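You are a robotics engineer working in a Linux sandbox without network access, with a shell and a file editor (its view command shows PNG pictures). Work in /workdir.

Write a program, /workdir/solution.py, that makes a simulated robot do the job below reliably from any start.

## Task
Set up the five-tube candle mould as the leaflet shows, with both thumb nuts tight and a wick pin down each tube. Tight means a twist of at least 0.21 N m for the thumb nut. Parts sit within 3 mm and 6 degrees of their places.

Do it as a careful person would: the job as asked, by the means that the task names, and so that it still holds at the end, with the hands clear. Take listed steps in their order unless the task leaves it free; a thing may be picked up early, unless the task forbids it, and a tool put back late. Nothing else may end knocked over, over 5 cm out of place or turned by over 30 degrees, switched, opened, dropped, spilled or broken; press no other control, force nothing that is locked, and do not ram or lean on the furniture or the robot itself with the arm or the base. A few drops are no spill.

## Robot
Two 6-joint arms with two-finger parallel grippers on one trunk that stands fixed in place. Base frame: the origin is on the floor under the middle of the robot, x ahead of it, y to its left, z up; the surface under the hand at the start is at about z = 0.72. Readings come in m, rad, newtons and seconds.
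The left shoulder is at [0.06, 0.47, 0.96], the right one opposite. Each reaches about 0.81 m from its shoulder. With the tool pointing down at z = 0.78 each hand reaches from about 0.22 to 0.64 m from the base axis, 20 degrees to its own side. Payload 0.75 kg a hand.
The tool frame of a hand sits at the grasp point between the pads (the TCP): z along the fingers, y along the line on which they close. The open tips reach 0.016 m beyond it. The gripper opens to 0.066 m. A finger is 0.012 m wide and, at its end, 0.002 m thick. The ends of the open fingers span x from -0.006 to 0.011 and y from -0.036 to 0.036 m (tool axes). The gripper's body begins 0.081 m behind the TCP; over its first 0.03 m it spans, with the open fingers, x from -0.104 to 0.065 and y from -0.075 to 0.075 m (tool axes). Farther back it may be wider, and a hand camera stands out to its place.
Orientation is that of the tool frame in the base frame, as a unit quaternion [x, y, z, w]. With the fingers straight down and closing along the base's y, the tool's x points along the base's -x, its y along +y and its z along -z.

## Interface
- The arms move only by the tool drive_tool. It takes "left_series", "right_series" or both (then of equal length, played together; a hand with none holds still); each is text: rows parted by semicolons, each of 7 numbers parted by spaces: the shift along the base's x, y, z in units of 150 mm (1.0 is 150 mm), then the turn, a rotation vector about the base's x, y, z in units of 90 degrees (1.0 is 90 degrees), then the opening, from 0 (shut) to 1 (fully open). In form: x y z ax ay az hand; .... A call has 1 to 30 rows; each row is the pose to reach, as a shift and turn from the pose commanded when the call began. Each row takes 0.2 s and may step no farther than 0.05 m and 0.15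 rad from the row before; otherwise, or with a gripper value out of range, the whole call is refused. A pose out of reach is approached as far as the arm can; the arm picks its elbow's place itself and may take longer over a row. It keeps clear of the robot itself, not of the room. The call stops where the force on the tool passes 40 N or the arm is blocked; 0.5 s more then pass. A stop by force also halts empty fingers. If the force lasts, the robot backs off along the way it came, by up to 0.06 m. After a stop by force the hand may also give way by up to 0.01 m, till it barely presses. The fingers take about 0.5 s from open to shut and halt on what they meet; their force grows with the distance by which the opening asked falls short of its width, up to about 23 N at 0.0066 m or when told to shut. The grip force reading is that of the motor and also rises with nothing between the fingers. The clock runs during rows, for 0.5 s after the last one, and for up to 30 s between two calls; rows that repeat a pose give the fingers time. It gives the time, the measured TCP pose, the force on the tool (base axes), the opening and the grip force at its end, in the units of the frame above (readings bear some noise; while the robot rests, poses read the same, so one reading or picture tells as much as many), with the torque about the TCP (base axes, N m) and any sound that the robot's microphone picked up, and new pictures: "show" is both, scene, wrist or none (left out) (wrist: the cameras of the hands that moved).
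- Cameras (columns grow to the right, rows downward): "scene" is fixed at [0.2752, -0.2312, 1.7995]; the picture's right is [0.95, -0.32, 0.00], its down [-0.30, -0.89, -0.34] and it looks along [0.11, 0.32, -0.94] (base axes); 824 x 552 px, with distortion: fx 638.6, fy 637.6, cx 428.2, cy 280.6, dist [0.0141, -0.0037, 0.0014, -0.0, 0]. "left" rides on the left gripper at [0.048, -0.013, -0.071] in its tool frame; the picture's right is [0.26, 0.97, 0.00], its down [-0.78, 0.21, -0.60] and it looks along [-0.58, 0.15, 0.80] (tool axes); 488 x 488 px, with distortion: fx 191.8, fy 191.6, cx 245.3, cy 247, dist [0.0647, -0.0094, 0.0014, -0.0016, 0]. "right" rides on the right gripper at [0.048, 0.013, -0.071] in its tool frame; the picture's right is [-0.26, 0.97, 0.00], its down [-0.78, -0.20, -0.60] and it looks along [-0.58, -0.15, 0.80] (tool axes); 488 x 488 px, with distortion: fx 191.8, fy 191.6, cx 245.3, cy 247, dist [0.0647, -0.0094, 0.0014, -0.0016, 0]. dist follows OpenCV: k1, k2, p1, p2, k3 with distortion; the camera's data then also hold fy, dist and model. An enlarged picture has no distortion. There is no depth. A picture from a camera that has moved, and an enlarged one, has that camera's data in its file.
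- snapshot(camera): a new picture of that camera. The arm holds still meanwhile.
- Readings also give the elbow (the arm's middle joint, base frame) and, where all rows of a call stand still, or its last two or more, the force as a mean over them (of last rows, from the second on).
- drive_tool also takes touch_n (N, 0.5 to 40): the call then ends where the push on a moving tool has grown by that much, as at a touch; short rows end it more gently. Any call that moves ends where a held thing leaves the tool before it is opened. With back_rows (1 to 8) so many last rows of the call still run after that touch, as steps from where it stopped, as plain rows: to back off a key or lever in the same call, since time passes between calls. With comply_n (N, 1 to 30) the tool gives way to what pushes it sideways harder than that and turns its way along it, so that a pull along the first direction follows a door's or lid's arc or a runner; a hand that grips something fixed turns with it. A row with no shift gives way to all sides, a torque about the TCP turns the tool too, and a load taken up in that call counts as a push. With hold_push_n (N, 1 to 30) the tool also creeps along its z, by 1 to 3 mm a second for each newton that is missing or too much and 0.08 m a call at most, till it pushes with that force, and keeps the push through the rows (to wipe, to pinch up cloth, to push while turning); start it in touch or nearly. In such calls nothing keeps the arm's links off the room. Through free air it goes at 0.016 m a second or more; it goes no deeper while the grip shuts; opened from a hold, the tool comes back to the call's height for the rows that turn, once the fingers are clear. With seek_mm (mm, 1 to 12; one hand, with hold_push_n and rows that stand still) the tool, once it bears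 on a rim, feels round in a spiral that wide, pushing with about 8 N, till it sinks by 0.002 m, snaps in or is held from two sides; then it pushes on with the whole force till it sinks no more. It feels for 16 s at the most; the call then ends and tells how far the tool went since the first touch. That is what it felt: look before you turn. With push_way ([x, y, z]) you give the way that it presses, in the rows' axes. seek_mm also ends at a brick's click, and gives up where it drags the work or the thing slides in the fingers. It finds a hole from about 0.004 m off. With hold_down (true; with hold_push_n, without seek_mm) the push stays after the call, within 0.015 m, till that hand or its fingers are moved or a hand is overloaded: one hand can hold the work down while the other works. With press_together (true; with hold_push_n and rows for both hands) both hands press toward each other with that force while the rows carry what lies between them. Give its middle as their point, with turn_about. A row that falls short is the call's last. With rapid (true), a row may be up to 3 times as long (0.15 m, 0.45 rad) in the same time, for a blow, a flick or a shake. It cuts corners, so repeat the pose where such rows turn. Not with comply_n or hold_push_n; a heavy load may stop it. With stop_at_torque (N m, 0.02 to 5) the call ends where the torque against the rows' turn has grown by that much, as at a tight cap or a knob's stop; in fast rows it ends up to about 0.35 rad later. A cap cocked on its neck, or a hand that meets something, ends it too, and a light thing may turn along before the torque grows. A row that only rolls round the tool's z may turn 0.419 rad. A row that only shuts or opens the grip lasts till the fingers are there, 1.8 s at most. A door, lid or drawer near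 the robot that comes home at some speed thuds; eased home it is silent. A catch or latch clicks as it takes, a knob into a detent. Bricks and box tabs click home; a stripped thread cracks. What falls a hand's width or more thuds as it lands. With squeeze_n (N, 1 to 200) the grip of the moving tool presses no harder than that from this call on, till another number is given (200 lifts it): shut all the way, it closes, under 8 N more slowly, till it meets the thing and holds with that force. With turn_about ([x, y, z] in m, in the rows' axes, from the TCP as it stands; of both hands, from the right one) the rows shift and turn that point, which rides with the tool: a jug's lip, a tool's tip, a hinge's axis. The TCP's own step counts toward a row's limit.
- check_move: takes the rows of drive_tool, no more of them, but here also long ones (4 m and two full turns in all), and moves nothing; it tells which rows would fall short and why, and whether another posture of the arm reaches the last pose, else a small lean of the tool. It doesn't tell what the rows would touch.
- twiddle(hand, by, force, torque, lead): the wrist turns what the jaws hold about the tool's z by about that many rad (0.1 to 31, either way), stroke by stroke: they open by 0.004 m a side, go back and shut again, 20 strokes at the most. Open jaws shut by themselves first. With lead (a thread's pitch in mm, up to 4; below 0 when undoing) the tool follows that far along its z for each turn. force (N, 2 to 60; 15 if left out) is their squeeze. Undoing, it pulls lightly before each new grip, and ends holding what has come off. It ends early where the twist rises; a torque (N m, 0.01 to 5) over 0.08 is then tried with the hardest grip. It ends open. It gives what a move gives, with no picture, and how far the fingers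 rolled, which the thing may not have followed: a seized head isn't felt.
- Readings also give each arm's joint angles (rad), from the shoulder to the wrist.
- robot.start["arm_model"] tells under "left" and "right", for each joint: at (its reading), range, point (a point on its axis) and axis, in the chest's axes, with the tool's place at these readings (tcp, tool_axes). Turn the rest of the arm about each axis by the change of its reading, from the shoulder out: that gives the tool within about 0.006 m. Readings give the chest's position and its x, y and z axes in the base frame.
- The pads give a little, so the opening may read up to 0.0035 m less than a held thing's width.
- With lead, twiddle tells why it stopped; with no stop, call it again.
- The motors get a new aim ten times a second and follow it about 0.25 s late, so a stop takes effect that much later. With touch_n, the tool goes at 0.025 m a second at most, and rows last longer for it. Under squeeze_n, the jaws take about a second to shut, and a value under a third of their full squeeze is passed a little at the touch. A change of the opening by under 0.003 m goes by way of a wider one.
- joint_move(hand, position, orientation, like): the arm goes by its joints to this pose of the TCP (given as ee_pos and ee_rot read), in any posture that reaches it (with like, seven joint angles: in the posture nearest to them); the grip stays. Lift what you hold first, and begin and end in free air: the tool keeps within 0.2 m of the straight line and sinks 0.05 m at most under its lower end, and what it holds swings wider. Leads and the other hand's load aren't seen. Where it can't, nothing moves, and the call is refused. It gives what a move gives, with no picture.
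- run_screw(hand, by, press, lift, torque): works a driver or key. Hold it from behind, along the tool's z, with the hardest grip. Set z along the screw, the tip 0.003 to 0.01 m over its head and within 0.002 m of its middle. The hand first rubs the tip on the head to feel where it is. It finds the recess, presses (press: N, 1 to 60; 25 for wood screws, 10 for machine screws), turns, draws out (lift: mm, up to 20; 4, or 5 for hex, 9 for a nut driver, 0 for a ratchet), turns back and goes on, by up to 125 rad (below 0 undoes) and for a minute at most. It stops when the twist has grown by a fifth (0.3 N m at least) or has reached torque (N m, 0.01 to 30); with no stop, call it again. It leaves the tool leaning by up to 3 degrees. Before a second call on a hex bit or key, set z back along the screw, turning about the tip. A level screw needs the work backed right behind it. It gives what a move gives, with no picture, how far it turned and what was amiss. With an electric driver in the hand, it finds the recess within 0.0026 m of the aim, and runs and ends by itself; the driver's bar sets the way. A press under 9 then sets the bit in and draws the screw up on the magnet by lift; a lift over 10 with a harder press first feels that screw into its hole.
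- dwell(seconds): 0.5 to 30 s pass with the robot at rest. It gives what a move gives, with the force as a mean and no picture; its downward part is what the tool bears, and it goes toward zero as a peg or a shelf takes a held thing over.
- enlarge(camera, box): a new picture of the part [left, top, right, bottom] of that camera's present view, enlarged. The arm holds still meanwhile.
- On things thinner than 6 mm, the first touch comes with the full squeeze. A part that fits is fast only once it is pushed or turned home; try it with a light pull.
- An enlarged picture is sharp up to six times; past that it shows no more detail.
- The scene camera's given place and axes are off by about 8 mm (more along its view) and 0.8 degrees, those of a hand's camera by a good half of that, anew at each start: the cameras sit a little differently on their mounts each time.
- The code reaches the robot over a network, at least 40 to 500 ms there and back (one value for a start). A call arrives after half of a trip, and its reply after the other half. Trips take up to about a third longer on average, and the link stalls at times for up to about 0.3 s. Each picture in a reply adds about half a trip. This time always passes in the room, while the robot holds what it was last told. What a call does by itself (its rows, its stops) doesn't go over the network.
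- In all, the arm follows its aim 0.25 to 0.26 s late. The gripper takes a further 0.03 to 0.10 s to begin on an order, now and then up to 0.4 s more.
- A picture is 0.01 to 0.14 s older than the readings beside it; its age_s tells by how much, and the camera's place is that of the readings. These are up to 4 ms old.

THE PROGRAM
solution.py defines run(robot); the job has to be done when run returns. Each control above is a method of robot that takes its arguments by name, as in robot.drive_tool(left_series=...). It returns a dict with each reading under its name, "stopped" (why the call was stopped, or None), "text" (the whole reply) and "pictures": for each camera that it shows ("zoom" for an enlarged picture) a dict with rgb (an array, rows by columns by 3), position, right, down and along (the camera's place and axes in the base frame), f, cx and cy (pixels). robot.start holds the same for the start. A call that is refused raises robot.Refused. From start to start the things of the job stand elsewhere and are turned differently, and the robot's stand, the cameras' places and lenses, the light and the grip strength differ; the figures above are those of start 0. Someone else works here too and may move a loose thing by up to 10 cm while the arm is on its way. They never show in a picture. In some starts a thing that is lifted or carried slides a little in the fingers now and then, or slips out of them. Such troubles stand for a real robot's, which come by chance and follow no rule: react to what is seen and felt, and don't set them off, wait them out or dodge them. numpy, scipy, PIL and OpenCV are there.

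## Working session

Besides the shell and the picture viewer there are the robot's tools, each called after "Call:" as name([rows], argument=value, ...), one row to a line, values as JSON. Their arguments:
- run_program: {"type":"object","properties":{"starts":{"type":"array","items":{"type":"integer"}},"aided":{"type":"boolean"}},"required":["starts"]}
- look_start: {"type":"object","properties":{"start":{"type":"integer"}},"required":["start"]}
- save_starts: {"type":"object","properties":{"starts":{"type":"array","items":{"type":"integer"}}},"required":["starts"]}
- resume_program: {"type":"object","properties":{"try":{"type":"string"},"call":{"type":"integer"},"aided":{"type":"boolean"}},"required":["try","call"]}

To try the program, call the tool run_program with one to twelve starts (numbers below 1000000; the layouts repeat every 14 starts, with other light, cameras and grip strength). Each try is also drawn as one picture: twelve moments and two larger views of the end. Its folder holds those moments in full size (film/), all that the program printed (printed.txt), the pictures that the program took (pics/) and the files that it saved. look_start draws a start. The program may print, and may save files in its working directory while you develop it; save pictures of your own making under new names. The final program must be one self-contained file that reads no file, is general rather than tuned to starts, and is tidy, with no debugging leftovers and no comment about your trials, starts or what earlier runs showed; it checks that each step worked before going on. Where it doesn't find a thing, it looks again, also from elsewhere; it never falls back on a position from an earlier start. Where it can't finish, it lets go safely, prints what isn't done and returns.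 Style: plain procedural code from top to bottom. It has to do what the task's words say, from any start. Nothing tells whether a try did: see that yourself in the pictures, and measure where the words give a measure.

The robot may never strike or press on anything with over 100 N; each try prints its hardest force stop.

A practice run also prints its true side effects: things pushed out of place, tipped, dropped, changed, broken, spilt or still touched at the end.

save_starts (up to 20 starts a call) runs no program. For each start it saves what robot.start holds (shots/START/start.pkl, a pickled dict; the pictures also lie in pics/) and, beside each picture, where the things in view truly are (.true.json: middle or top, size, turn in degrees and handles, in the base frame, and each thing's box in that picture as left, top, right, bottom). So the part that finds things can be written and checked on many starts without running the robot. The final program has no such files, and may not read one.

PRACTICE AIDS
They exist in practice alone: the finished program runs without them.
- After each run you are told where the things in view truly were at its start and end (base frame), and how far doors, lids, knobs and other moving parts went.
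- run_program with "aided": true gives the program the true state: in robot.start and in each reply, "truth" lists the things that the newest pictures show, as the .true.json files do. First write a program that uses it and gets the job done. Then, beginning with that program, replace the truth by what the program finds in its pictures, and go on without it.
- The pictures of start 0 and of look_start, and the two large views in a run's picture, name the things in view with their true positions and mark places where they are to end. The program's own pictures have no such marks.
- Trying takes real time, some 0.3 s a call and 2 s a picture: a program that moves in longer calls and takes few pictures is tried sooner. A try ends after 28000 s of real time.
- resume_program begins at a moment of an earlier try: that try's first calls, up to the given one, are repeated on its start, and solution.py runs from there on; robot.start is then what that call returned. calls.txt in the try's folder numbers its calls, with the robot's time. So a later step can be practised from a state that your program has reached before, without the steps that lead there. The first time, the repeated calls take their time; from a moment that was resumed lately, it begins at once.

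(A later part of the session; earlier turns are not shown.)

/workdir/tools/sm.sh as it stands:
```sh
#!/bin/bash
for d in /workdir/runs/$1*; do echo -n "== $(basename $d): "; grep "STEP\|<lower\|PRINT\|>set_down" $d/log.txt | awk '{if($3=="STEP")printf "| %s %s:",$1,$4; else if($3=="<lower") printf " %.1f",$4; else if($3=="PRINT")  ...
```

Call:
run_program(starts=[28,29,30,31,32,33,34,35,36,37,38,39], aided=true)

```text
start 28: the program ran to its end; ended at 1933 s after 1019 calls; force stops 0; side effects: none; picture: runs/018_start28/film.png
truly, at the start (base frame, m): mould base middle [0.51, 0.097, 0.794], turned -89.0 degrees; tip seal middle [0.51, 0.387, 0.735], turned 94.0 degrees; mould tube middle [0.714, 0.343, 0.76], turned -38.0 degrees; wick pin middle [0.524, -0.13, 0.785], turned -73.0 degrees; tip seal middle [0.25, 0.338, 0.735], turned 48.0 degrees; mould tube middle [0.699, 0.148, 0.76], turned 11.0 degrees; wick pin middle [0.539, -0.178, 0.785], turned -73.0 degrees; tip seal middle [0.521, 0.505, 0.735], turned -43.0 degrees; mould tube middle [0.383, 0.104, 0.76], turned 86.0 degrees; wick pin middle [0.554, -0.226, 0.785], turned -73.0 degrees; tip seal middle [0.696, 0.512, 0.735], turned 121.0 degrees; mould tube middle [0.421, 0.162, 0.76], turned -114.0 degrees; wick pin middle [0.579, -0.139, 0.785], turned -73.0 degrees; tip seal middle [0.315, 0.288, 0.735], turned -57.0 degrees; mould tube middle [0.392, 0.255, 0.76], turned 150.0 degrees; wick pin middle [0.594, -0.187, 0.785], turned -73.0 degrees
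truly, at the end (base frame, m): mould base middle [0.51, 0.097, 0.794], turned -89.0 degrees; tip seal middle [0.51, 0.097, 0.745], turned 65.0 degrees; mould tube middle [0.508, 0.177, 0.788], turned -117.0 degrees; wick pin middle [0.524, -0.13, 0.785], turned -73.0 degrees; tip seal middle [0.511, 0.057, 0.745], turned 98.0 degrees; mould tube middle [0.511, 0.057, 0.788], turned 131.0 degrees; wick pin middle [0.539, -0.178, 0.785], turned -73.0 degrees; tip seal middle [0.51, 0.137, 0.745], turned 178.0 degrees; mould tube middle [0.511, 0.017, 0.788], turned 66.0 degrees; wick pin middle [0.554, -0.226, 0.785], turned -73.0 degrees; tip seal middle [0.509, 0.177, 0.745], turned 142.0 degrees; mould tube middle [0.51, 0.097, 0.788], turned -144.0 degrees; wick pin middle [0.579, -0.139, 0.785], turned -73.0 degrees; tip seal middle [0.511, 0.017, 0.745], turned 153.0 degrees; mould tube middle [0.51, 0.137, 0.788], turned 141.0 degrees; wick pin middle [0.594, -0.187, 0.785], turned -73.0 degrees
Setback: the seal is not where it was
Setback: the left arm is held back
Setback: the bar does not sit in its place
Setback: the bar is not where it was
Setback: no bar is in sight
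Setback: no bar is in sight
Setback: no bar is in sight
Setback: no bar is in sight
Setback: no bar is in sight
Setback: no bar is in sight
Setback: no bar is in sight
Setback: no bar is in sight
Setback: no bar is in sight
Setback: no bar is in sight
Not done; still to be fitted: bar, nut, nut, pin, pin, pin, pin, pin
real 2036 cpu 324 sim 1932

start 29: the program ran to its end; ended at 2098 s after 1248 calls; force stops 0; side effects: none; picture: runs/018_start29/film.png
truly, at the start (base frame, m): mould base middle [0.341, 0.014, 0.794], turned -98.0 degrees; tip seal middle [0.43, 0.258, 0.735], turned -178.0 degrees; mould tube middle [0.392, 0.485, 0.76], turned -25.0 degrees; wick pin middle [0.442, -0.114, 0.785], turned -79.0 degrees; tip seal middle [0.464, 0.339, 0.735], turned 92.0 degrees; mould tube middle [0.467, 0.075, 0.76], turned -100.0 degrees; wick pin middle [0.452, -0.164, 0.785], turned -79.0 degrees; tip seal middle [0.666, 0.382, 0.735], turned -15.0 degrees; mould tube middle [0.285, 0.288, 0.76], turned 0.0 degrees; wick pin middle [0.461, -0.213, 0.785], turned -79.0 degrees; tip seal middle [0.246, 0.15, 0.735], turned 163.0 degrees; mould tube middle [0.498, 0.475, 0.76], turned 56.0 degrees; wick pin middle [0.496, -0.13, 0.785], turned -79.0 degrees; tip seal middle [0.459, 0.198, 0.735], turned -1.0 degrees; mould tube middle [0.366, 0.374, 0.76], turned 149.0 degrees; wick pin middle [0.505, -0.179, 0.785], turned -79.0 degrees
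truly, at the end (base frame, m): mould base middle [0.341, 0.014, 0.794], turned -98.0 degrees; tip seal middle [0.341, 0.014, 0.745], turned 152.0 degrees; mould tube middle [0.353, 0.093, 0.788], turned -96.0 degrees; wick pin middle [0.33, -0.065, 0.81], turned -91.0 degrees; tip seal middle [0.347, 0.053, 0.745], turned 55.0 degrees; mould tube middle [0.33, -0.066, 0.788], turned -138.0 degrees; wick pin middle [0.347, 0.053, 0.81], turned -71.0 degrees; tip seal middle [0.353, 0.093, 0.745], turned 26.0 degrees; mould tube middle [0.335, -0.026, 0.788], turned -104.0 degrees; wick pin middle [0.336, -0.026, 0.81], turned -50.0 degrees; tip seal middle [0.329, -0.066, 0.745], turned -134.0 degrees; mould tube middle [0.347, 0.053, 0.788], turned -22.0 degrees; wick pin middle [0.352, 0.093, 0.81], turned -73.0 degrees; tip seal middle [0.335, -0.026, 0.745], turned 83.0 degrees; mould tube middle [0.341, 0.013, 0.788], turned 108.0 degrees; wick pin middle [0.341, 0.013, 0.81], turned -54.0 degrees
The mould is set up.
real 2779 cpu 135 sim 2097

start 30: the program ran to its end; ended at 2379 s after 1582 calls; force stops 0; side effects: none; picture: runs/018_start30/film.png
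truly, at the start (base frame, m): mould base middle [0.278, 0.247, 0.794], turned -65.0 degrees; tip seal middle [0.295, 0.446, 0.735], turned 103.0 degrees; mould tube middle [0.239, 0.44, 0.76], turned 149.0 degrees; wick pin middle [0.548, -0.108, 0.785], turned -103.0 degrees; tip seal middle [0.457, 0.431, 0.735], turned -123.0 degrees; mould tube middle [0.421, 0.177, 0.76], turned 15.0 degrees; wick pin middle [0.537, -0.157, 0.785], turned -103.0 degrees; tip seal middle [0.367, 0.006, 0.735], turned -11.0 degrees; mould tube middle [0.721, 0.376, 0.76], turned 177.0 degrees; wick pin middle [0.526, -0.206, 0.785], turned -103.0 degrees; tip seal middle [0.626, 0.15, 0.735], turned -8.0 degrees; mould tube middle [0.425, 0.367, 0.76], turned 27.0 degrees; wick pin middle [0.591, -0.144, 0.785], turned -103.0 degrees; tip seal middle [0.488, 0.525, 0.735], turned -126.0 degrees; mould tube middle [0.41, 0.307, 0.76], turned 13.0 degrees; wick pin middle [0.58, -0.193, 0.785], turned -103.0 degrees
truly, at the end (base frame, m): mould base middle [0.276, 0.244, 0.794], turned -65.0 degrees; tip seal middle [0.259, 0.28, 0.745], turned 37.0 degrees; mould tube middle [0.242, 0.316, 0.788], turned 113.0 degrees; wick pin middle [0.392, 0.194, 0.734], turned -60.0 degrees; tip seal middle [0.275, 0.244, 0.745], turned -158.0 degrees; mould tube middle [0.309, 0.171, 0.788], turned 1.0 degrees; wick pin middle [0.259, 0.281, 0.81], turned 15.0 degrees; tip seal middle [0.31, 0.171, 0.745], turned 46.0 degrees; mould tube middle [0.259, 0.28, 0.788], turned -54.0 degrees; wick pin middle [0.293, 0.208, 0.81], turned -148.0 degrees; tip seal middle [0.293, 0.208, 0.745], turned -133.0 degrees; mould tube middle [0.275, 0.244, 0.788], turned -1.0 degrees; wick pin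 middle [0.243, 0.317, 0.81], turned 36.0 degrees; tip seal middle [0.242, 0.317, 0.745], turned 177.0 degrees; mould tube middle [0.292, 0.208, 0.788], turned -3.0 degrees; wick pin middle [0.276, 0.245, 0.81], turned -91.0 degrees
Setback: the tube does not go in
Setback: the left arm was stopped: stopped in row 4 (left hand): the held thing left the tool; the commanded 
Setback: the pin does not go back into its hole
Setback: the pin has left the fingers
Setback: no pin is in sight
Setback: the pin is not where it was
Setback: the pin is not where it was
Setback: the pin is not where it was
Setback: the pin is not where it was
Setback: the pin is not where it was
Setback: the pin is not where it was
Setback: the pin is not where it was
Setback: the pin is not where it was
Setback: the pin is not where it was
Setback: the pin is not where it was
Setback: the pin is not where it was
Not done; still to be fitted: pin
real 3145 cpu 169 sim 2379

start 31: the program ran to its end; ended at 2388 s after 1241 calls; force stops 0; side effects: none; picture: runs/018_start31/film.png
truly, at the start (base frame, m): mould base middle [0.438, -0.042, 0.794], turned -92.0 degrees; tip seal middle [0.472, 0.287, 0.735], turned -177.0 degrees; mould tube middle [0.297, 0.032, 0.76], turned -34.0 degrees; wick pin middle [0.496, -0.253, 0.785], turned -59.0 degrees; tip seal middle [0.24, 0.032, 0.735], turned -28.0 degrees; mould tube middle [0.449, 0.211, 0.76], turned 138.0 degrees; wick pin middle [0.522, -0.296, 0.785], turned -59.0 degrees; tip seal middle [0.259, 0.117, 0.735], turned 75.0 degrees; mould tube middle [0.685, 0.277, 0.76], turned -177.0 degrees; wick pin middle [0.547, -0.339, 0.785], turned -59.0 degrees; tip seal middle [0.653, 0.36, 0.735], turned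 20.0 degrees; mould tube middle [0.538, 0.216, 0.764], turned -37.0 degrees; wick pin middle [0.552, -0.249, 0.785], turned -59.0 degrees; tip seal middle [0.395, 0.331, 0.735], turned 113.0 degrees; mould tube middle [0.465, 0.358, 0.76], turned 135.0 degrees; wick pin middle [0.578, -0.292, 0.785], turned -59.0 degrees
truly, at the end (base frame, m): mould base middle [0.438, -0.044, 0.794], turned -93.0 degrees; tip seal middle [0.438, -0.044, 0.745], turned 120.0 degrees; mould tube middle [0.434, -0.124, 0.788], turned -26.0 degrees; wick pin middle [0.436, -0.085, 0.81], turned -33.0 degrees; tip seal middle [0.435, -0.124, 0.745], turned 84.0 degrees; mould tube middle [0.436, -0.084, 0.788], turned -175.0 degrees; wick pin middle [0.438, -0.045, 0.81], turned -48.0 degrees; tip seal middle [0.436, -0.084, 0.745], turned 170.0 degrees; mould tube middle [0.44, -0.004, 0.788], turned 130.0 degrees; wick pin middle [0.434, -0.125, 0.81], turned -31.0 degrees; tip seal middle [0.442, 0.036, 0.745], turned 20.0 degrees; mould tube middle [0.438, -0.044, 0.788], turned -64.0 degrees; wick pin middle [0.44, -0.005, 0.81], turned -73.0 degrees; tip seal middle [0.44, -0.005, 0.745], turned 41.0 degrees; mould tube middle [0.442, 0.036, 0.788], turned 70.0 degrees; wick pin middle [0.442, 0.035, 0.81], turned -68.0 degrees
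Setback: the bar has left the fingers
Setback: the pin has left the fingers
The mould is set up.
real 2972 cpu 143 sim 2387

start 32: the program ran to its end; ended at 2181 s after 1229 calls; force stops 0; side effects: none; picture: runs/018_start32/film.png
truly, at the start (base frame, m): mould base middle [0.342, 0.101, 0.794], turned 120.0 degrees; tip seal middle [0.679, 0.368, 0.735], turned 83.0 degrees; mould tube middle [0.375, 0.284, 0.76], turned -39.0 degrees; wick pin middle [0.468, -0.195, 0.785], turned -75.0 degrees; tip seal middle [0.429, 0.451, 0.735], turned 73.0 degrees; mould tube middle [0.482, 0.241, 0.76], turned -53.0 degrees; wick pin middle [0.481, -0.243, 0.785], turned -75.0 degrees; tip seal middle [0.362, 0.356, 0.735], turned -170.0 degrees; mould tube middle [0.534, 0.426, 0.76], turned -101.0 degrees; wick pin middle [0.495, -0.291, 0.785], turned -75.0 degrees; tip seal middle [0.285, 0.385, 0.735], turned 118.0 degrees; mould tube middle [0.447, 0.321, 0.76], turned 92.0 degrees; wick pin middle [0.523, -0.206, 0.785], turned -75.0 degrees; tip seal middle [0.414, 0.393, 0.735], turned 56.0 degrees; mould tube middle [0.473, 0.39, 0.76], turned -159.0 degrees; wick pin middle [0.536, -0.254, 0.785], turned -75.0 degrees
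truly, at the end (base frame, m): mould base middle [0.343, 0.101, 0.794], turned 120.0 degrees; tip seal middle [0.363, 0.066, 0.745], turned 125.0 degrees; mould tube middle [0.364, 0.066, 0.788], turned -59.0 degrees; wick pin middle [0.343, 0.101, 0.81], turned -42.0 degrees; tip seal middle [0.304, 0.171, 0.745], turned -37.0 degrees; mould tube middle [0.383, 0.031, 0.788], turned -73.0 degrees; wick pin middle [0.363, 0.065, 0.81], turned -64.0 degrees; tip seal middle [0.383, 0.031, 0.745], turned -133.0 degrees; mould tube middle [0.304, 0.171, 0.788], turned -154.0 degrees; wick pin middle [0.382, 0.031, 0.81], turned -68.0 degrees; tip seal middle [0.344, 0.101, 0.745], turned 89.0 degrees; mould tube middle [0.344, 0.101, 0.788], turned 62.0 degrees; wick pin middle [0.304, 0.17, 0.81], turned -145.0 degrees; tip seal middle [0.324, 0.136, 0.745], turned 7.0 degrees; mould tube middle [0.324, 0.136, 0.788], turned 162.0 degrees; wick pin middle [0.324, 0.135, 0.81], turned -84.0 degrees
Setback: the nut has left the fingers
The mould is set up.
real 2781 cpu 139 sim 2180

start 33: the program ran to its end; ended at 2135 s after 1276 calls; force stops 0; side effects: none; picture: runs/018_start33/film.png
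truly, at the start (base frame, m): mould base middle [0.335, -0.095, 0.794], turned -69.0 degrees; tip seal middle [0.43, 0.35, 0.735], turned -95.0 degrees; mould tube middle [0.494, 0.143, 0.76], turned 75.0 degrees; wick pin middle [0.512, -0.127, 0.785], turned -90.0 degrees; tip seal middle [0.409, 0.114, 0.735], turned -33.0 degrees; mould tube middle [0.453, 0.207, 0.76], turned 156.0 degrees; wick pin middle [0.512, -0.177, 0.785], turned -90.0 degrees; tip seal middle [0.614, 0.48, 0.735], turned 118.0 degrees; mould tube middle [0.474, 0.027, 0.76], turned -13.0 degrees; wick pin middle [0.512, -0.227, 0.785], turned -90.0 degrees; tip seal middle [0.477, 0.082, 0.735], turned 144.0 degrees; mould tube middle [0.398, 0.521, 0.76], turned 117.0 degrees; wick pin middle [0.562, -0.152, 0.785], turned -90.0 degrees; tip seal middle [0.461, 0.468, 0.735], turned -132.0 degrees; mould tube middle [0.523, 0.293, 0.76], turned 158.0 degrees; wick pin middle [0.562, -0.202, 0.785], turned -90.0 degrees
truly, at the end (base frame, m): mould base middle [0.336, -0.092, 0.794], turned -69.0 degrees; tip seal middle [0.336, -0.092, 0.745], turned -98.0 degrees; mould tube middle [0.35, -0.129, 0.788], turned 67.0 degrees; wick pin middle [0.321, -0.054, 0.81], turned -105.0 degrees; tip seal middle [0.365, -0.166, 0.745], turned -113.0 degrees; mould tube middle [0.336, -0.091, 0.788], turned 138.0 degrees; wick pin middle [0.336, -0.091, 0.81], turned -150.0 degrees; mould tube middle [0.366, -0.166, 0.788], turned 38.0 degrees; wick pin middle [0.306, -0.017, 0.81], turned -73.0 degrees; tip seal middle [0.35, -0.129, 0.745], turned 84.0 degrees; mould tube middle [0.307, -0.017, 0.788], turned 47.0 degrees; wick pin middle [0.365, -0.166, 0.81], turned -100.0 degrees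; tip seal middle [0.322, -0.054, 0.745], turned 130.0 degrees; mould tube middle [0.322, -0.054, 0.788], turned 120.0 degrees; wick pin middle [0.35, -0.129, 0.81], turned 78.0 degrees; pouring trough middle [0.336, -0.092, 0.834], turned -69.0 degrees
Setback: the seal is not where it was
The mould is set up.
real 2685 cpu 154 sim 2134

start 34: the program ran to its end; ended at 2045 s after 1299 calls; force stops 0; side effects: none; picture: runs/018_start34/film.png
truly, at the start (base frame, m): mould base middle [0.454, 0.072, 0.794], turned -93.0 degrees; tip seal middle [0.328, 0.092, 0.735], turned -3.0 degrees; mould tube middle [0.432, 0.475, 0.76], turned 9.0 degrees; wick pin middle [0.577, -0.145, 0.785], turned -110.0 degrees; tip seal middle [0.462, 0.322, 0.735], turned 121.0 degrees; mould tube middle [0.46, 0.387, 0.76], turned -73.0 degrees; wick pin middle [0.56, -0.192, 0.785], turned -110.0 degrees; tip seal middle [0.297, 0.186, 0.735], turned 107.0 degrees; mould tube middle [0.369, -0.029, 0.76], turned -162.0 degrees; wick pin middle [0.543, -0.239, 0.785], turned -110.0 degrees; tip seal middle [0.343, 0.34, 0.735], turned 21.0 degrees; mould tube middle [0.655, 0.282, 0.76], turned 90.0 degrees; wick pin middle [0.616, -0.186, 0.785], turned -110.0 degrees; tip seal middle [0.396, 0.268, 0.735], turned 55.0 degrees; mould tube middle [0.322, 0.237, 0.76], turned -127.0 degrees; wick pin middle [0.599, -0.233, 0.785], turned -110.0 degrees
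truly, at the end (base frame, m): mould base middle [0.451, 0.066, 0.794], turned -95.0 degrees; tip seal middle [0.444, -0.014, 0.745], turned -168.0 degrees; mould tube middle [0.459, 0.145, 0.788], turned -66.0 degrees; wick pin middle [0.458, 0.145, 0.81], turned -96.0 degrees; tip seal middle [0.455, 0.106, 0.745], turned 130.0 degrees; mould tube middle [0.455, 0.106, 0.788], turned -113.0 degrees; wick pin middle [0.451, 0.066, 0.81], turned -111.0 degrees; tip seal middle [0.448, 0.026, 0.745], turned -66.0 degrees; mould tube middle [0.444, -0.014, 0.788], turned -147.0 degrees; wick pin middle [0.447, 0.026, 0.81], turned -80.0 degrees; tip seal middle [0.459, 0.145, 0.745], turned -89.0 degrees; mould tube middle [0.451, 0.066, 0.788], turned 14.0 degrees; wick pin middle [0.455, 0.105, 0.81], turned -54.0 degrees; tip seal middle [0.451, 0.066, 0.745], turned 21.0 degrees; mould tube middle [0.447, 0.026, 0.788], turned -144.0 degrees; wick pin middle [0.443, -0.014, 0.81], turned -130.0 degrees
Setback: the seal is not where it was
The mould is set up.
real 2701 cpu 137 sim 2045

start 35: the program ran to its end; ended at 1864 s after 1191 calls; force stops 0; side effects: none; picture: runs/018_start35/film.png
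truly, at the start (base frame, m): mould base middle [0.333, -0.079, 0.794], turned -60.0 degrees; tip seal middle [0.307, 0.254, 0.735], turned 48.0 degrees; mould tube middle [0.606, 0.334, 0.76], turned -163.0 degrees; wick pin middle [0.499, -0.219, 0.785], turned -97.0 degrees; tip seal middle [0.265, 0.336, 0.735], turned -6.0 degrees; mould tube middle [0.423, 0.113, 0.76], turned -15.0 degrees; wick pin middle [0.493, -0.268, 0.785], turned -97.0 degrees; tip seal middle [0.341, 0.109, 0.735], turned 95.0 degrees; mould tube middle [0.554, 0.386, 0.76], turned 88.0 degrees; wick pin middle [0.486, -0.318, 0.785], turned -97.0 degrees; tip seal middle [0.467, 0.294, 0.735], turned -28.0 degrees; mould tube middle [0.455, 0.188, 0.76], turned -174.0 degrees; wick pin middle [0.545, -0.25, 0.785], turned -97.0 degrees; tip seal middle [0.238, 0.142, 0.735], turned 179.0 degrees; mould tube middle [0.391, 0.23, 0.76], turned -125.0 degrees; wick pin middle [0.539, -0.299, 0.785], turned -97.0 degrees
truly, at the end (base frame, m): mould base middle [0.333, -0.079, 0.794], turned -60.0 degrees; tip seal middle [0.334, -0.079, 0.745], turned -12.0 degrees; mould tube middle [0.314, -0.044, 0.788], turned 140.0 degrees; wick pin middle [0.294, -0.01, 0.81], turned -116.0 degrees; mould tube middle [0.375, -0.148, 0.788], turned 44.0 degrees; wick pin middle [0.375, -0.147, 0.81], turned -90.0 degrees; tip seal middle [0.374, -0.148, 0.745], turned 3.0 degrees; mould tube middle [0.293, -0.01, 0.788], turned 42.0 degrees; wick pin middle [0.314, -0.044, 0.81], turned -49.0 degrees; tip seal middle [0.314, -0.044, 0.745], turned 72.0 degrees; mould tube middle [0.354, -0.113, 0.788], turned 172.0 degrees; wick pin middle [0.354, -0.113, 0.81], turned -128.0 degrees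; tip seal middle [0.353, -0.113, 0.745], turned -99.0 degrees; mould tube middle [0.334, -0.079, 0.788], turned -144.0 degrees; wick pin middle [0.334, -0.079, 0.81], turned 90.0 degrees; pouring trough middle [0.334, -0.079, 0.834], turned 120.0 degrees
Setback: the nut has left the fingers
The mould is set up.
real 2320 cpu 130 sim 1864

start 36: the program ran to its end; ended at 2099 s after 1242 calls; force stops 0; side effects: none; picture: runs/018_start36/film.png
truly, at the start (base frame, m): mould base middle [0.451, 0.001, 0.794], turned -87.0 degrees; tip seal middle [0.584, 0.373, 0.735], turned -39.0 degrees; mould tube middle [0.282, 0.3, 0.76], turned -22.0 degrees; wick pin middle [0.586, -0.22, 0.785], turned -99.0 degrees; tip seal middle [0.406, 0.3, 0.735], turned 180.0 degrees; mould tube middle [0.737, 0.284, 0.76], turned 24.0 degrees; wick pin middle [0.578, -0.27, 0.785], turned -99.0 degrees; tip seal middle [0.32, 0.238, 0.735], turned 17.0 degrees; mould tube middle [0.364, -0.039, 0.76], turned 37.0 degrees; wick pin middle [0.571, -0.319, 0.785], turned -99.0 degrees; tip seal middle [0.254, 0.042, 0.735], turned -154.0 degrees; mould tube middle [0.45, 0.205, 0.76], turned 146.0 degrees; wick pin middle [0.632, -0.253, 0.785], turned -99.0 degrees; tip seal middle [0.442, 0.401, 0.735], turned -91.0 degrees; mould tube middle [0.505, 0.196, 0.76], turned 168.0 degrees; wick pin middle [0.624, -0.302, 0.785], turned -99.0 degrees
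truly, at the end (base frame, m): mould base middle [0.448, -0.001, 0.794], turned -87.0 degrees; tip seal middle [0.446, 0.039, 0.745], turned -74.0 degrees; mould tube middle [0.444, 0.079, 0.788], turned 110.0 degrees; wick pin middle [0.452, -0.08, 0.81], turned -122.0 degrees; tip seal middle [0.448, -0.001, 0.745], turned 169.0 degrees; mould tube middle [0.446, 0.039, 0.788], turned 78.0 degrees; wick pin middle [0.448, -0.001, 0.81], turned -61.0 degrees; tip seal middle [0.451, -0.041, 0.745], turned -51.0 degrees; mould tube middle [0.452, -0.081, 0.788], turned 67.0 degrees; wick pin middle [0.45, -0.041, 0.81], turned -119.0 degrees; tip seal middle [0.452, -0.081, 0.745], turned 3.0 degrees; mould tube middle [0.448, -0.001, 0.788], turned 129.0 degrees; wick pin middle [0.446, 0.04, 0.81], turned -60.0 degrees; tip seal middle [0.444, 0.079, 0.745], turned 113.0 degrees; mould tube middle [0.45, -0.041, 0.788], turned 140.0 degrees; wick pin middle [0.444, 0.079, 0.81], turned -74.0 degrees
The mould is set up.
real 2498 cpu 141 sim 2098

start 37: the program ran to its end; ended at 2036 s after 1244 calls; force stops 0; side effects: none; picture: runs/018_start37/film.png
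truly, at the start (base frame, m): mould base middle [0.356, -0.069, 0.794], turned -89.0 degrees; tip seal middle [0.665, 0.209, 0.735], turned 40.0 degrees; mould tube middle [0.407, 0.305, 0.76], turned -23.0 degrees; wick pin middle [0.415, -0.309, 0.785], turned -96.0 degrees; tip seal middle [0.466, 0.282, 0.735], turned 176.0 degrees; mould tube middle [0.464, 0.079, 0.76], turned 88.0 degrees; wick pin middle [0.409, -0.359, 0.785], turned -96.0 degrees; tip seal middle [0.338, 0.143, 0.735], turned 177.0 degrees; mould tube middle [0.455, -0.038, 0.76], turned 133.0 degrees; wick pin middle [0.404, -0.409, 0.785], turned -96.0 degrees; tip seal middle [0.399, 0.163, 0.735], turned 95.0 degrees; mould tube middle [0.566, 0.302, 0.76], turned -135.0 degrees; wick pin middle [0.462, -0.34, 0.785], turned -96.0 degrees; tip seal middle [0.47, 0.164, 0.735], turned -133.0 degrees; mould tube middle [0.529, 0.251, 0.76], turned 62.0 degrees; wick pin middle [0.456, -0.389, 0.785], turned -96.0 degrees
truly, at the end (base frame, m): mould base middle [0.357, -0.068, 0.794], turned -88.0 degrees; tip seal middle [0.359, -0.148, 0.745], turned -21.0 degrees; mould tube middle [0.354, 0.012, 0.788], turned -60.0 degrees; wick pin middle [0.358, -0.108, 0.81], turned -72.0 degrees; tip seal middle [0.354, 0.012, 0.745], turned -23.0 degrees; mould tube middle [0.358, -0.108, 0.788], turned 41.0 degrees; wick pin middle [0.356, -0.028, 0.81], turned -138.0 degrees; tip seal middle [0.356, -0.028, 0.745], turned -171.0 degrees; mould tube middle [0.36, -0.148, 0.788], turned 163.0 degrees; wick pin middle [0.357, -0.068, 0.81], turned 39.0 degrees; tip seal middle [0.358, -0.108, 0.745], turned 56.0 degrees; mould tube middle [0.355, -0.028, 0.788], turned -173.0 degrees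; wick pin middle [0.354, 0.012, 0.81], turned -118.0 degrees; tip seal middle [0.357, -0.068, 0.745], turned -142.0 degrees; mould tube middle [0.357, -0.068, 0.788], turned 14.0 degrees; wick pin middle [0.359, -0.149, 0.81], turned -130.0 degrees
Setback: the seal is not where it was
Setback: the pin does not sit in its place
The mould is set up.
real 2510 cpu 118 sim 2036

start 38: the program ran to its end; ended at 2394 s after 1343 calls; force stops 0; side effects: none; picture: runs/018_start38/film.png
truly, at the start (base frame, m): mould base middle [0.387, 0.059, 0.794], turned -104.0 degrees; tip seal middle [0.248, 0.239, 0.735], turned -176.0 degrees; mould tube middle [0.475, 0.472, 0.76], turned -102.0 degrees; wick pin middle [0.516, -0.123, 0.785], turned -96.0 degrees; tip seal middle [0.395, 0.283, 0.735], turned -102.0 degrees; mould tube middle [0.603, 0.484, 0.76], turned 137.0 degrees; wick pin middle [0.512, -0.172, 0.785], turned -96.0 degrees; tip seal middle [0.455, 0.247, 0.735], turned 67.0 degrees; mould tube middle [0.74, 0.332, 0.76], turned -45.0 degrees; wick pin middle [0.507, -0.222, 0.785], turned -96.0 degrees; tip seal middle [0.401, 0.409, 0.735], turned -166.0 degrees; mould tube middle [0.542, 0.348, 0.764], turned 67.0 degrees; wick pin middle [0.564, -0.152, 0.785], turned -96.0 degrees; tip seal middle [0.739, 0.265, 0.735], turned -89.0 degrees; mould tube middle [0.332, 0.351, 0.76], turned 41.0 degrees; wick pin middle [0.559, -0.202, 0.785], turned -96.0 degrees
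truly, at the end (base frame, m): mould base middle [0.383, 0.055, 0.794], turned -104.0 degrees; tip seal middle [0.363, -0.023, 0.745], turned -62.0 degrees; mould tube middle [0.393, 0.093, 0.788], turned -146.0 degrees; wick pin middle [0.509, 0.073, 0.724], turned -152.0 degrees; tip seal middle [0.393, 0.093, 0.745], turned -116.0 degrees; mould tube middle [0.403, 0.132, 0.788], turned 43.0 degrees; wick pin middle [0.458, -0.188, 0.752], turned 41.0 degrees; tip seal middle [0.373, 0.016, 0.745], turned 4.0 degrees; mould tube middle [0.363, -0.023, 0.788], turned -141.0 degrees; wick pin middle [0.525, -0.208, 0.774], turned 152.0 degrees; tip seal middle [0.403, 0.132, 0.745], turned 121.0 degrees; mould tube middle [0.373, 0.016, 0.788], turned 1.0 degrees; wick pin middle [0.404, 0.132, 0.81], turned -121.0 degrees; tip seal middle [0.383, 0.054, 0.745], turned -82.0 degrees; mould tube middle [0.383, 0.055, 0.788], turned -12.0 degrees; wick pin middle [0.204, 0.017, 0.724], turned 110.0 degrees
Setback: the pin does not sit in its place
Setback: the pin is not where it was
Setback: the pin can't be made out in the fingers
Setback: the pin can't be made out in the fingers
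Setback: the pin has left the fingers
Setback: the pin can't be made out in the fingers
Setback: the pin can't be made out in the fingers
Setback: the pin can't be made out in the fingers
Setback: the pin can't be made out in the fingers
Setback: the pin can't be made out in the fingers
Setback: the pin can't be made out in the fingers
Setback: the pin has left the fingers
Not done; still to be fitted: pin, pin, pin, pin, pin
real 2942 cpu 180 sim 2393

start 39: the program ran to its end; ended at 2092 s after 1159 calls; force stops 0; side effects: none; picture: runs/018_start39/film.png
truly, at the start (base frame, m): mould base middle [0.438, -0.04, 0.794], turned -90.0 degrees; tip seal middle [0.543, 0.091, 0.735], turned -77.0 degrees; mould tube middle [0.463, 0.189, 0.76], turned 35.0 degrees; wick pin middle [0.439, -0.287, 0.785], turned -82.0 degrees; tip seal middle [0.62, 0.352, 0.735], turned 9.0 degrees; mould tube middle [0.311, 0.206, 0.76], turned 31.0 degrees; wick pin middle [0.447, -0.337, 0.785], turned -82.0 degrees; tip seal middle [0.373, 0.179, 0.735], turned 158.0 degrees; mould tube middle [0.36, 0.287, 0.76], turned -132.0 degrees; wick pin middle [0.454, -0.386, 0.785], turned -82.0 degrees; tip seal middle [0.629, 0.05, 0.735], turned 102.0 degrees; mould tube middle [0.448, 0.273, 0.76], turned -92.0 degrees; wick pin middle [0.493, -0.305, 0.785], turned -82.0 degrees; tip seal middle [0.68, 0.244, 0.735], turned 16.0 degrees; mould tube middle [0.549, 0.021, 0.76], turned -161.0 degrees; wick pin middle [0.5, -0.354, 0.785], turned -82.0 degrees
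truly, at the end (base frame, m): mould base middle [0.437, -0.04, 0.794], turned -90.0 degrees; tip seal middle [0.437, -0.08, 0.745], turned -75.0 degrees; mould tube middle [0.437, -0.08, 0.788], turned 37.0 degrees; wick pin middle [0.437, -0.079, 0.81], turned -62.0 degrees; tip seal middle [0.436, 0.04, 0.745], turned 45.0 degrees; mould tube middle [0.436, -0.04, 0.788], turned -119.0 degrees; wick pin middle [0.437, 0.001, 0.81], turned -52.0 degrees; tip seal middle [0.437, -0.04, 0.745], turned -22.0 degrees; mould tube middle [0.436, 0.04, 0.788], turned 177.0 degrees; wick pin middle [0.437, -0.039, 0.81], turned -41.0 degrees; tip seal middle [0.437, -0.12, 0.745], turned 95.0 degrees; mould tube middle [0.437, 0.0, 0.788], turned 47.0 degrees; wick pin middle [0.436, 0.041, 0.81], turned -21.0 degrees; tip seal middle [0.436, 0.0, 0.745], turned 69.0 degrees; mould tube middle [0.438, -0.12, 0.788], turned -122.0 degrees; wick pin middle [0.437, -0.119, 0.81], turned -51.0 degrees
Setback: the seal is not where it was
The mould is set up.
real 2570 cpu 115 sim 2092
```

```bash
cd /workdir && cp -r src v/src_018 && tools/sm.sh 018 && grep -n "PRINT" runs/018_start*/log.txt | grep -v "set up" | cut -c1-150 | awk -F: '{print $1,$3,$4,$5}' | sed 's/runs.018_start//; s/.log.txt//' | uniq -f3 | head -60
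```

```text
== 018_start28: | 61 seal: -1.2| 92 seal: -0.6| 125 seal: !| 141 seal: -0.5| 175 seal: -0.8| 204 seal: -0.8 (down) -0.9 (down) 0.1| 306 tube: -0.8| 335 tube: -0.6| 365 tube: 0.1| 395 tube: -0.1| 425 tube: (down) ! (down) -1.0| 462 tube: -0.1| 508 trough: 1.9| 558 bar: 17.4 !| 614 bar: !| 657 bar: !| 697 bar: !| 737 bar: !| 777 bar: !| 817 bar: !| 857 bar: !| 897 bar: !| 937 bar: !| 977 bar: !| 1017 bar: ! !
== 018_start29: | 61 seal: -0.4| 96 seal: -0.5| 135 seal: -0.2| 166 seal: 0.5| 197 seal: -0.9 (down) 1.0| 268 tube: 2.0| 296 tube: -0.1| 326 tube: 0.3| 361 tube: -0.3| 399 tube: 0.5| 445 trough: 1.0| 495 bar: 0.8| 540 nut: 0.3| 779 nut: 0.8| 1019 pin: 0.6| 1073 pin: 1.7| 1113 pin: 0.6| 1160 pin: -2.4| 1204 pin: 0.3 !
== 018_start30: | 61 seal: -1.3| 92 seal: -1.1| 129 seal: -1.2| 159 seal: -0.2| 187 seal: -0.5| 229 tube: -0.3| 258 tube: -0.3| 290 tube: -0.4| 320 tube: -0.9| 350 tube: 10.6 12.8 9.8 ! (down) 1.7| 435 tube: -1.4| 475 trough: 1.1| 518 bar: 1.1| 566 nut: -3.5| 752 nut: 5.8 0.4| 977 pin: 0.1| 1027 pin: ! 88.7 ! !| 1098 pin: 1.1| 1147 pin: -1.7| 1191 pin: 0.6| 1237 pin: -0.9| 1283 pin: 1.4| 1334 pin: -1.2| 1381 pin: 1.9| 1436 pin: !| 1445 pin: !| 1458 pin: !| 1471 pin: !| 1484 pin: !| 1497 pin: !| 1510 pin: !| 1523 pin: !| 1537 pin: !| 1550 pin: !| 1563 pin: !| 1576 pin: ! !
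== 018_start31: | 60 seal: -0.2| 92 seal: -0.3| 126 seal: -0.8| 157 seal: -0.3| 188 seal: -1.0 (down) 0.3| 257 tube: -1.1| 294 tube: -0.5| 326 tube: -0.1| 354 tube: 12.4 1.0| 403 tube: -0.3| 447 trough: 44.0 1.4| 511 bar: !| 537 bar: 0.5| 588 nut: 0.1| 762 nut: 5.2 0.3| 996 pin: !| 1020 pin: 3.4| 1068 pin: -1.2| 1112 pin: -0.9| 1154 pin: -0.2| 1196 pin: -1.9 !
== 018_start32: | 61 seal: -0.9| 95 seal: -0.8| 124 seal: -0.9| 155 seal: -0.7| 184 seal: 2.1 (down) -1.1| 253 tube: -0.6| 281 tube: -0.3| 310 tube: -0.5| 339 tube: -0.6| 374 tube: -0.0| 414 trough: 0.7| 465 bar: 0.1| 512 nut: 2.0| 731 nut: !| 759 nut: 1.1| 980 pin: 2.7| 1029 pin: -0.4| 1085 pin: 1.9| 1134 pin: 2.1| 1182 pin: 0.4 !
== 018_start33: | 60 seal: 0.9| 90 seal: 0.3| 119 seal: !| 134 seal: -0.3| 165 seal: -0.3| 199 seal: 0.7 (down) 1.0| 267 tube: 0.4| 296 tube: -0.6| 330 tube: 0.5| 370 tube: 0.1| 404 tube: 0.1| 456 trough: 1.1| 512 bar: 0.3| 562 nut: 0.3| 744 nut: 0.8| 808 nut: 5.4 -0.2| 1061 pin: 0.3| 1101 pin: 1.3| 1144 pin: -0.3| 1186 pin: 0.8| 1230 pin: -2.4 !
== 018_start34: | 60 seal: -0.1| 88 seal: 0.3| 126 seal: 2.0| 164 seal: !| 180 seal: -0.4| 209 seal: 0.2 (down) 0.3| 281 tube: 0.2| 312 tube: -0.1| 340 tube: 0.9| 381 tube: -0.9| 414 tube: -0.1| 460 trough: -0.1| 509 bar: 0.5| 558 nut: 0.5| 762 nut: 0.7| 1014 pin: -2.4| 1064 pin: 0.5| 1113 pin: 0.5| 1162 pin: 0.8| 1205 pin: -1.7| 1253 pin: 1.6 !
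== 018_start35: | 61 seal: -0.8| 91 seal: -0.7| 124 seal: 0.0| 158 seal: 0.0| 195 seal: -0.6 (down) -1.6| 267 tube: -0.1| 302 tube: 0.0| 333 tube: 0.5| 366 tube: 1.3| 402 tube: -0.2| 450 trough: 0.4| 503 bar: -0.4| 555 nut: -0.1| 740 nut: !| 766 nut: 1.1| 959 pin: -1.0| 1005 pin: -1.6| 1047 pin: -1.3| 1097 pin: 0.9| 1139 pin: -1.2 !
== 018_start36: | 62 seal: 0.3| 94 seal: 0.2| 129 seal: 5.3 1.6| 185 seal: 7.3 0.9| 241 seal: 1.8 (down) -0.1 (down) -0.4| 333 tube: 9.1 -0.5| 385 tube: -0.2| 415 tube: 0.3| 445 tube: -0.1| 476 tube: (down) 0.3| 500 tube: -0.5| 544 trough: 0.4| 599 bar: -0.3| 650 nut: 0.6| 820 nut: 0.9| 1026 pin: 1.1| 1070 pin: -1.3| 1114 pin: -1.6| 1157 pin: 1.5| 1198 pin: 2.0 !
== 018_start37: | 60 seal: 2.2| 100 seal: -0.1| 133 seal: -0.8| 163 seal: !| 178 seal: -0.1| 207 seal: -0.9| 256 tube: -0.2| 291 tube: 0.3| 325 tube: -0.4| 357 tube: -0.2| 389 tube: -0.3| 434 trough: 45.0 0.4| 507 bar: 0.6| 560 nut: -1.1| 738 nut: 1.3| 971 pin: 1.2| 1012 pin: 10.2 !| 1068 pin: -1.7| 1114 pin: -0.1| 1158 pin: -1.0| 1199 pin: 0.9 !
== 018_start38: | 59 seal: 0.1| 89 seal: -0.8| 118 seal: -0.5| 149 seal: -0.7| 185 seal: -0.5 (down) 1.1| 255 tube: -0.4| 287 tube: -0.6| 327 tube: -0.2| 359 tube: -0.2| 393 tube: 0.5| 435 trough: 1.3| 479 bar: 0.7| 524 nut: 0.9| 701 nut: (down) 1.8| 725 nut: 0.9| 900 pin: 9.4 !| 958 pin: !| 999 pin: 67.8 ! ! 7.7| 1097 pin: !| 1173 pin: 65.8 ! ! ! ! ! ! 6.3| 1310 pin: ! !
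== 018_start39: | 57 seal: 1.4| 95 seal: -0.5| 127 seal: !| 141 seal: -0.5| 173 seal: -0.5| 200 seal: -0.0| 239 tube: 0.2| 274 tube: 0.6| 310 tube: 0.5| 346 tube: -0.0| 376 tube: -0.1| 424 trough: 0.2| 471 bar: -0.0| 517 nut: -0.6| 689 nut: 1.5| 923 pin: -2.5| 975 pin: -2.4| 1022 pin: -2.0| 1067 pin: -1.9| 1112 pin: -1.5 !
28  129  252.2 PRINT Setback  the seal is not where it was 
28  440  749.1 PRINT Setback  the left arm is held back 
28  602  981.9 PRINT Setback  the bar does not sit in its place 
28  617 1003.2 PRINT Setback  the bar is not where it was 
28  657 1098.0 PRINT Setback  no bar is in sight 
28 1018 1932.3 PRINT Not done; still to be fitted  bar, nut, nut, pin, pin, pin, pin, pin 
30  415  615.0 PRINT Setback  the tube does not go in 
30 1037 1606.9 PRINT Setback  the left arm was stopped  stopped in row 4 (left hand)
30 1058 1632.3 PRINT Setback  the pin does not go back into its hole 
30 1059 1633.9 PRINT Setback  the pin has left the fingers 
30 1436 2211.0 PRINT Setback  no pin is in sight 
30 1448 2224.7 PRINT Setback  the pin is not where it was 
30 1581 2378.8 PRINT Not done; still to be fitted  pin 
31  523  998.4 PRINT Setback  the bar has left the fingers 
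31 1006 1982.3 PRINT Setback  the pin has left the fingers 
32  746 1322.1 PRINT Setback  the nut has left the fingers 
33  123  242.8 PRINT Setback  the seal is not where it was 
35  753 1200.9 PRINT Setback  the nut has left the fingers 
37  167  302.8 PRINT Setback  the seal is not where it was 
37 1058 1767.6 PRINT Setback  the pin does not sit in its place 
38  961 1734.1 PRINT Setback  the pin is not where it was 
38 1049 1906.0 PRINT Setback  the pin can't be made out in the fingers 
38 1137 2048.7 PRINT Setback  the pin has left the fingers 
38 1222 2206.2 PRINT Setback  the pin can't be made out in the fingers 
38 1340 2386.9 PRINT Setback  the pin has left the fingers 
38 1342 2393.4 PRINT Not done; still to be fitted  pin, pin, pin, pin, pin 
39  131  272.5 PRINT Setback  the seal is not where it was 
```

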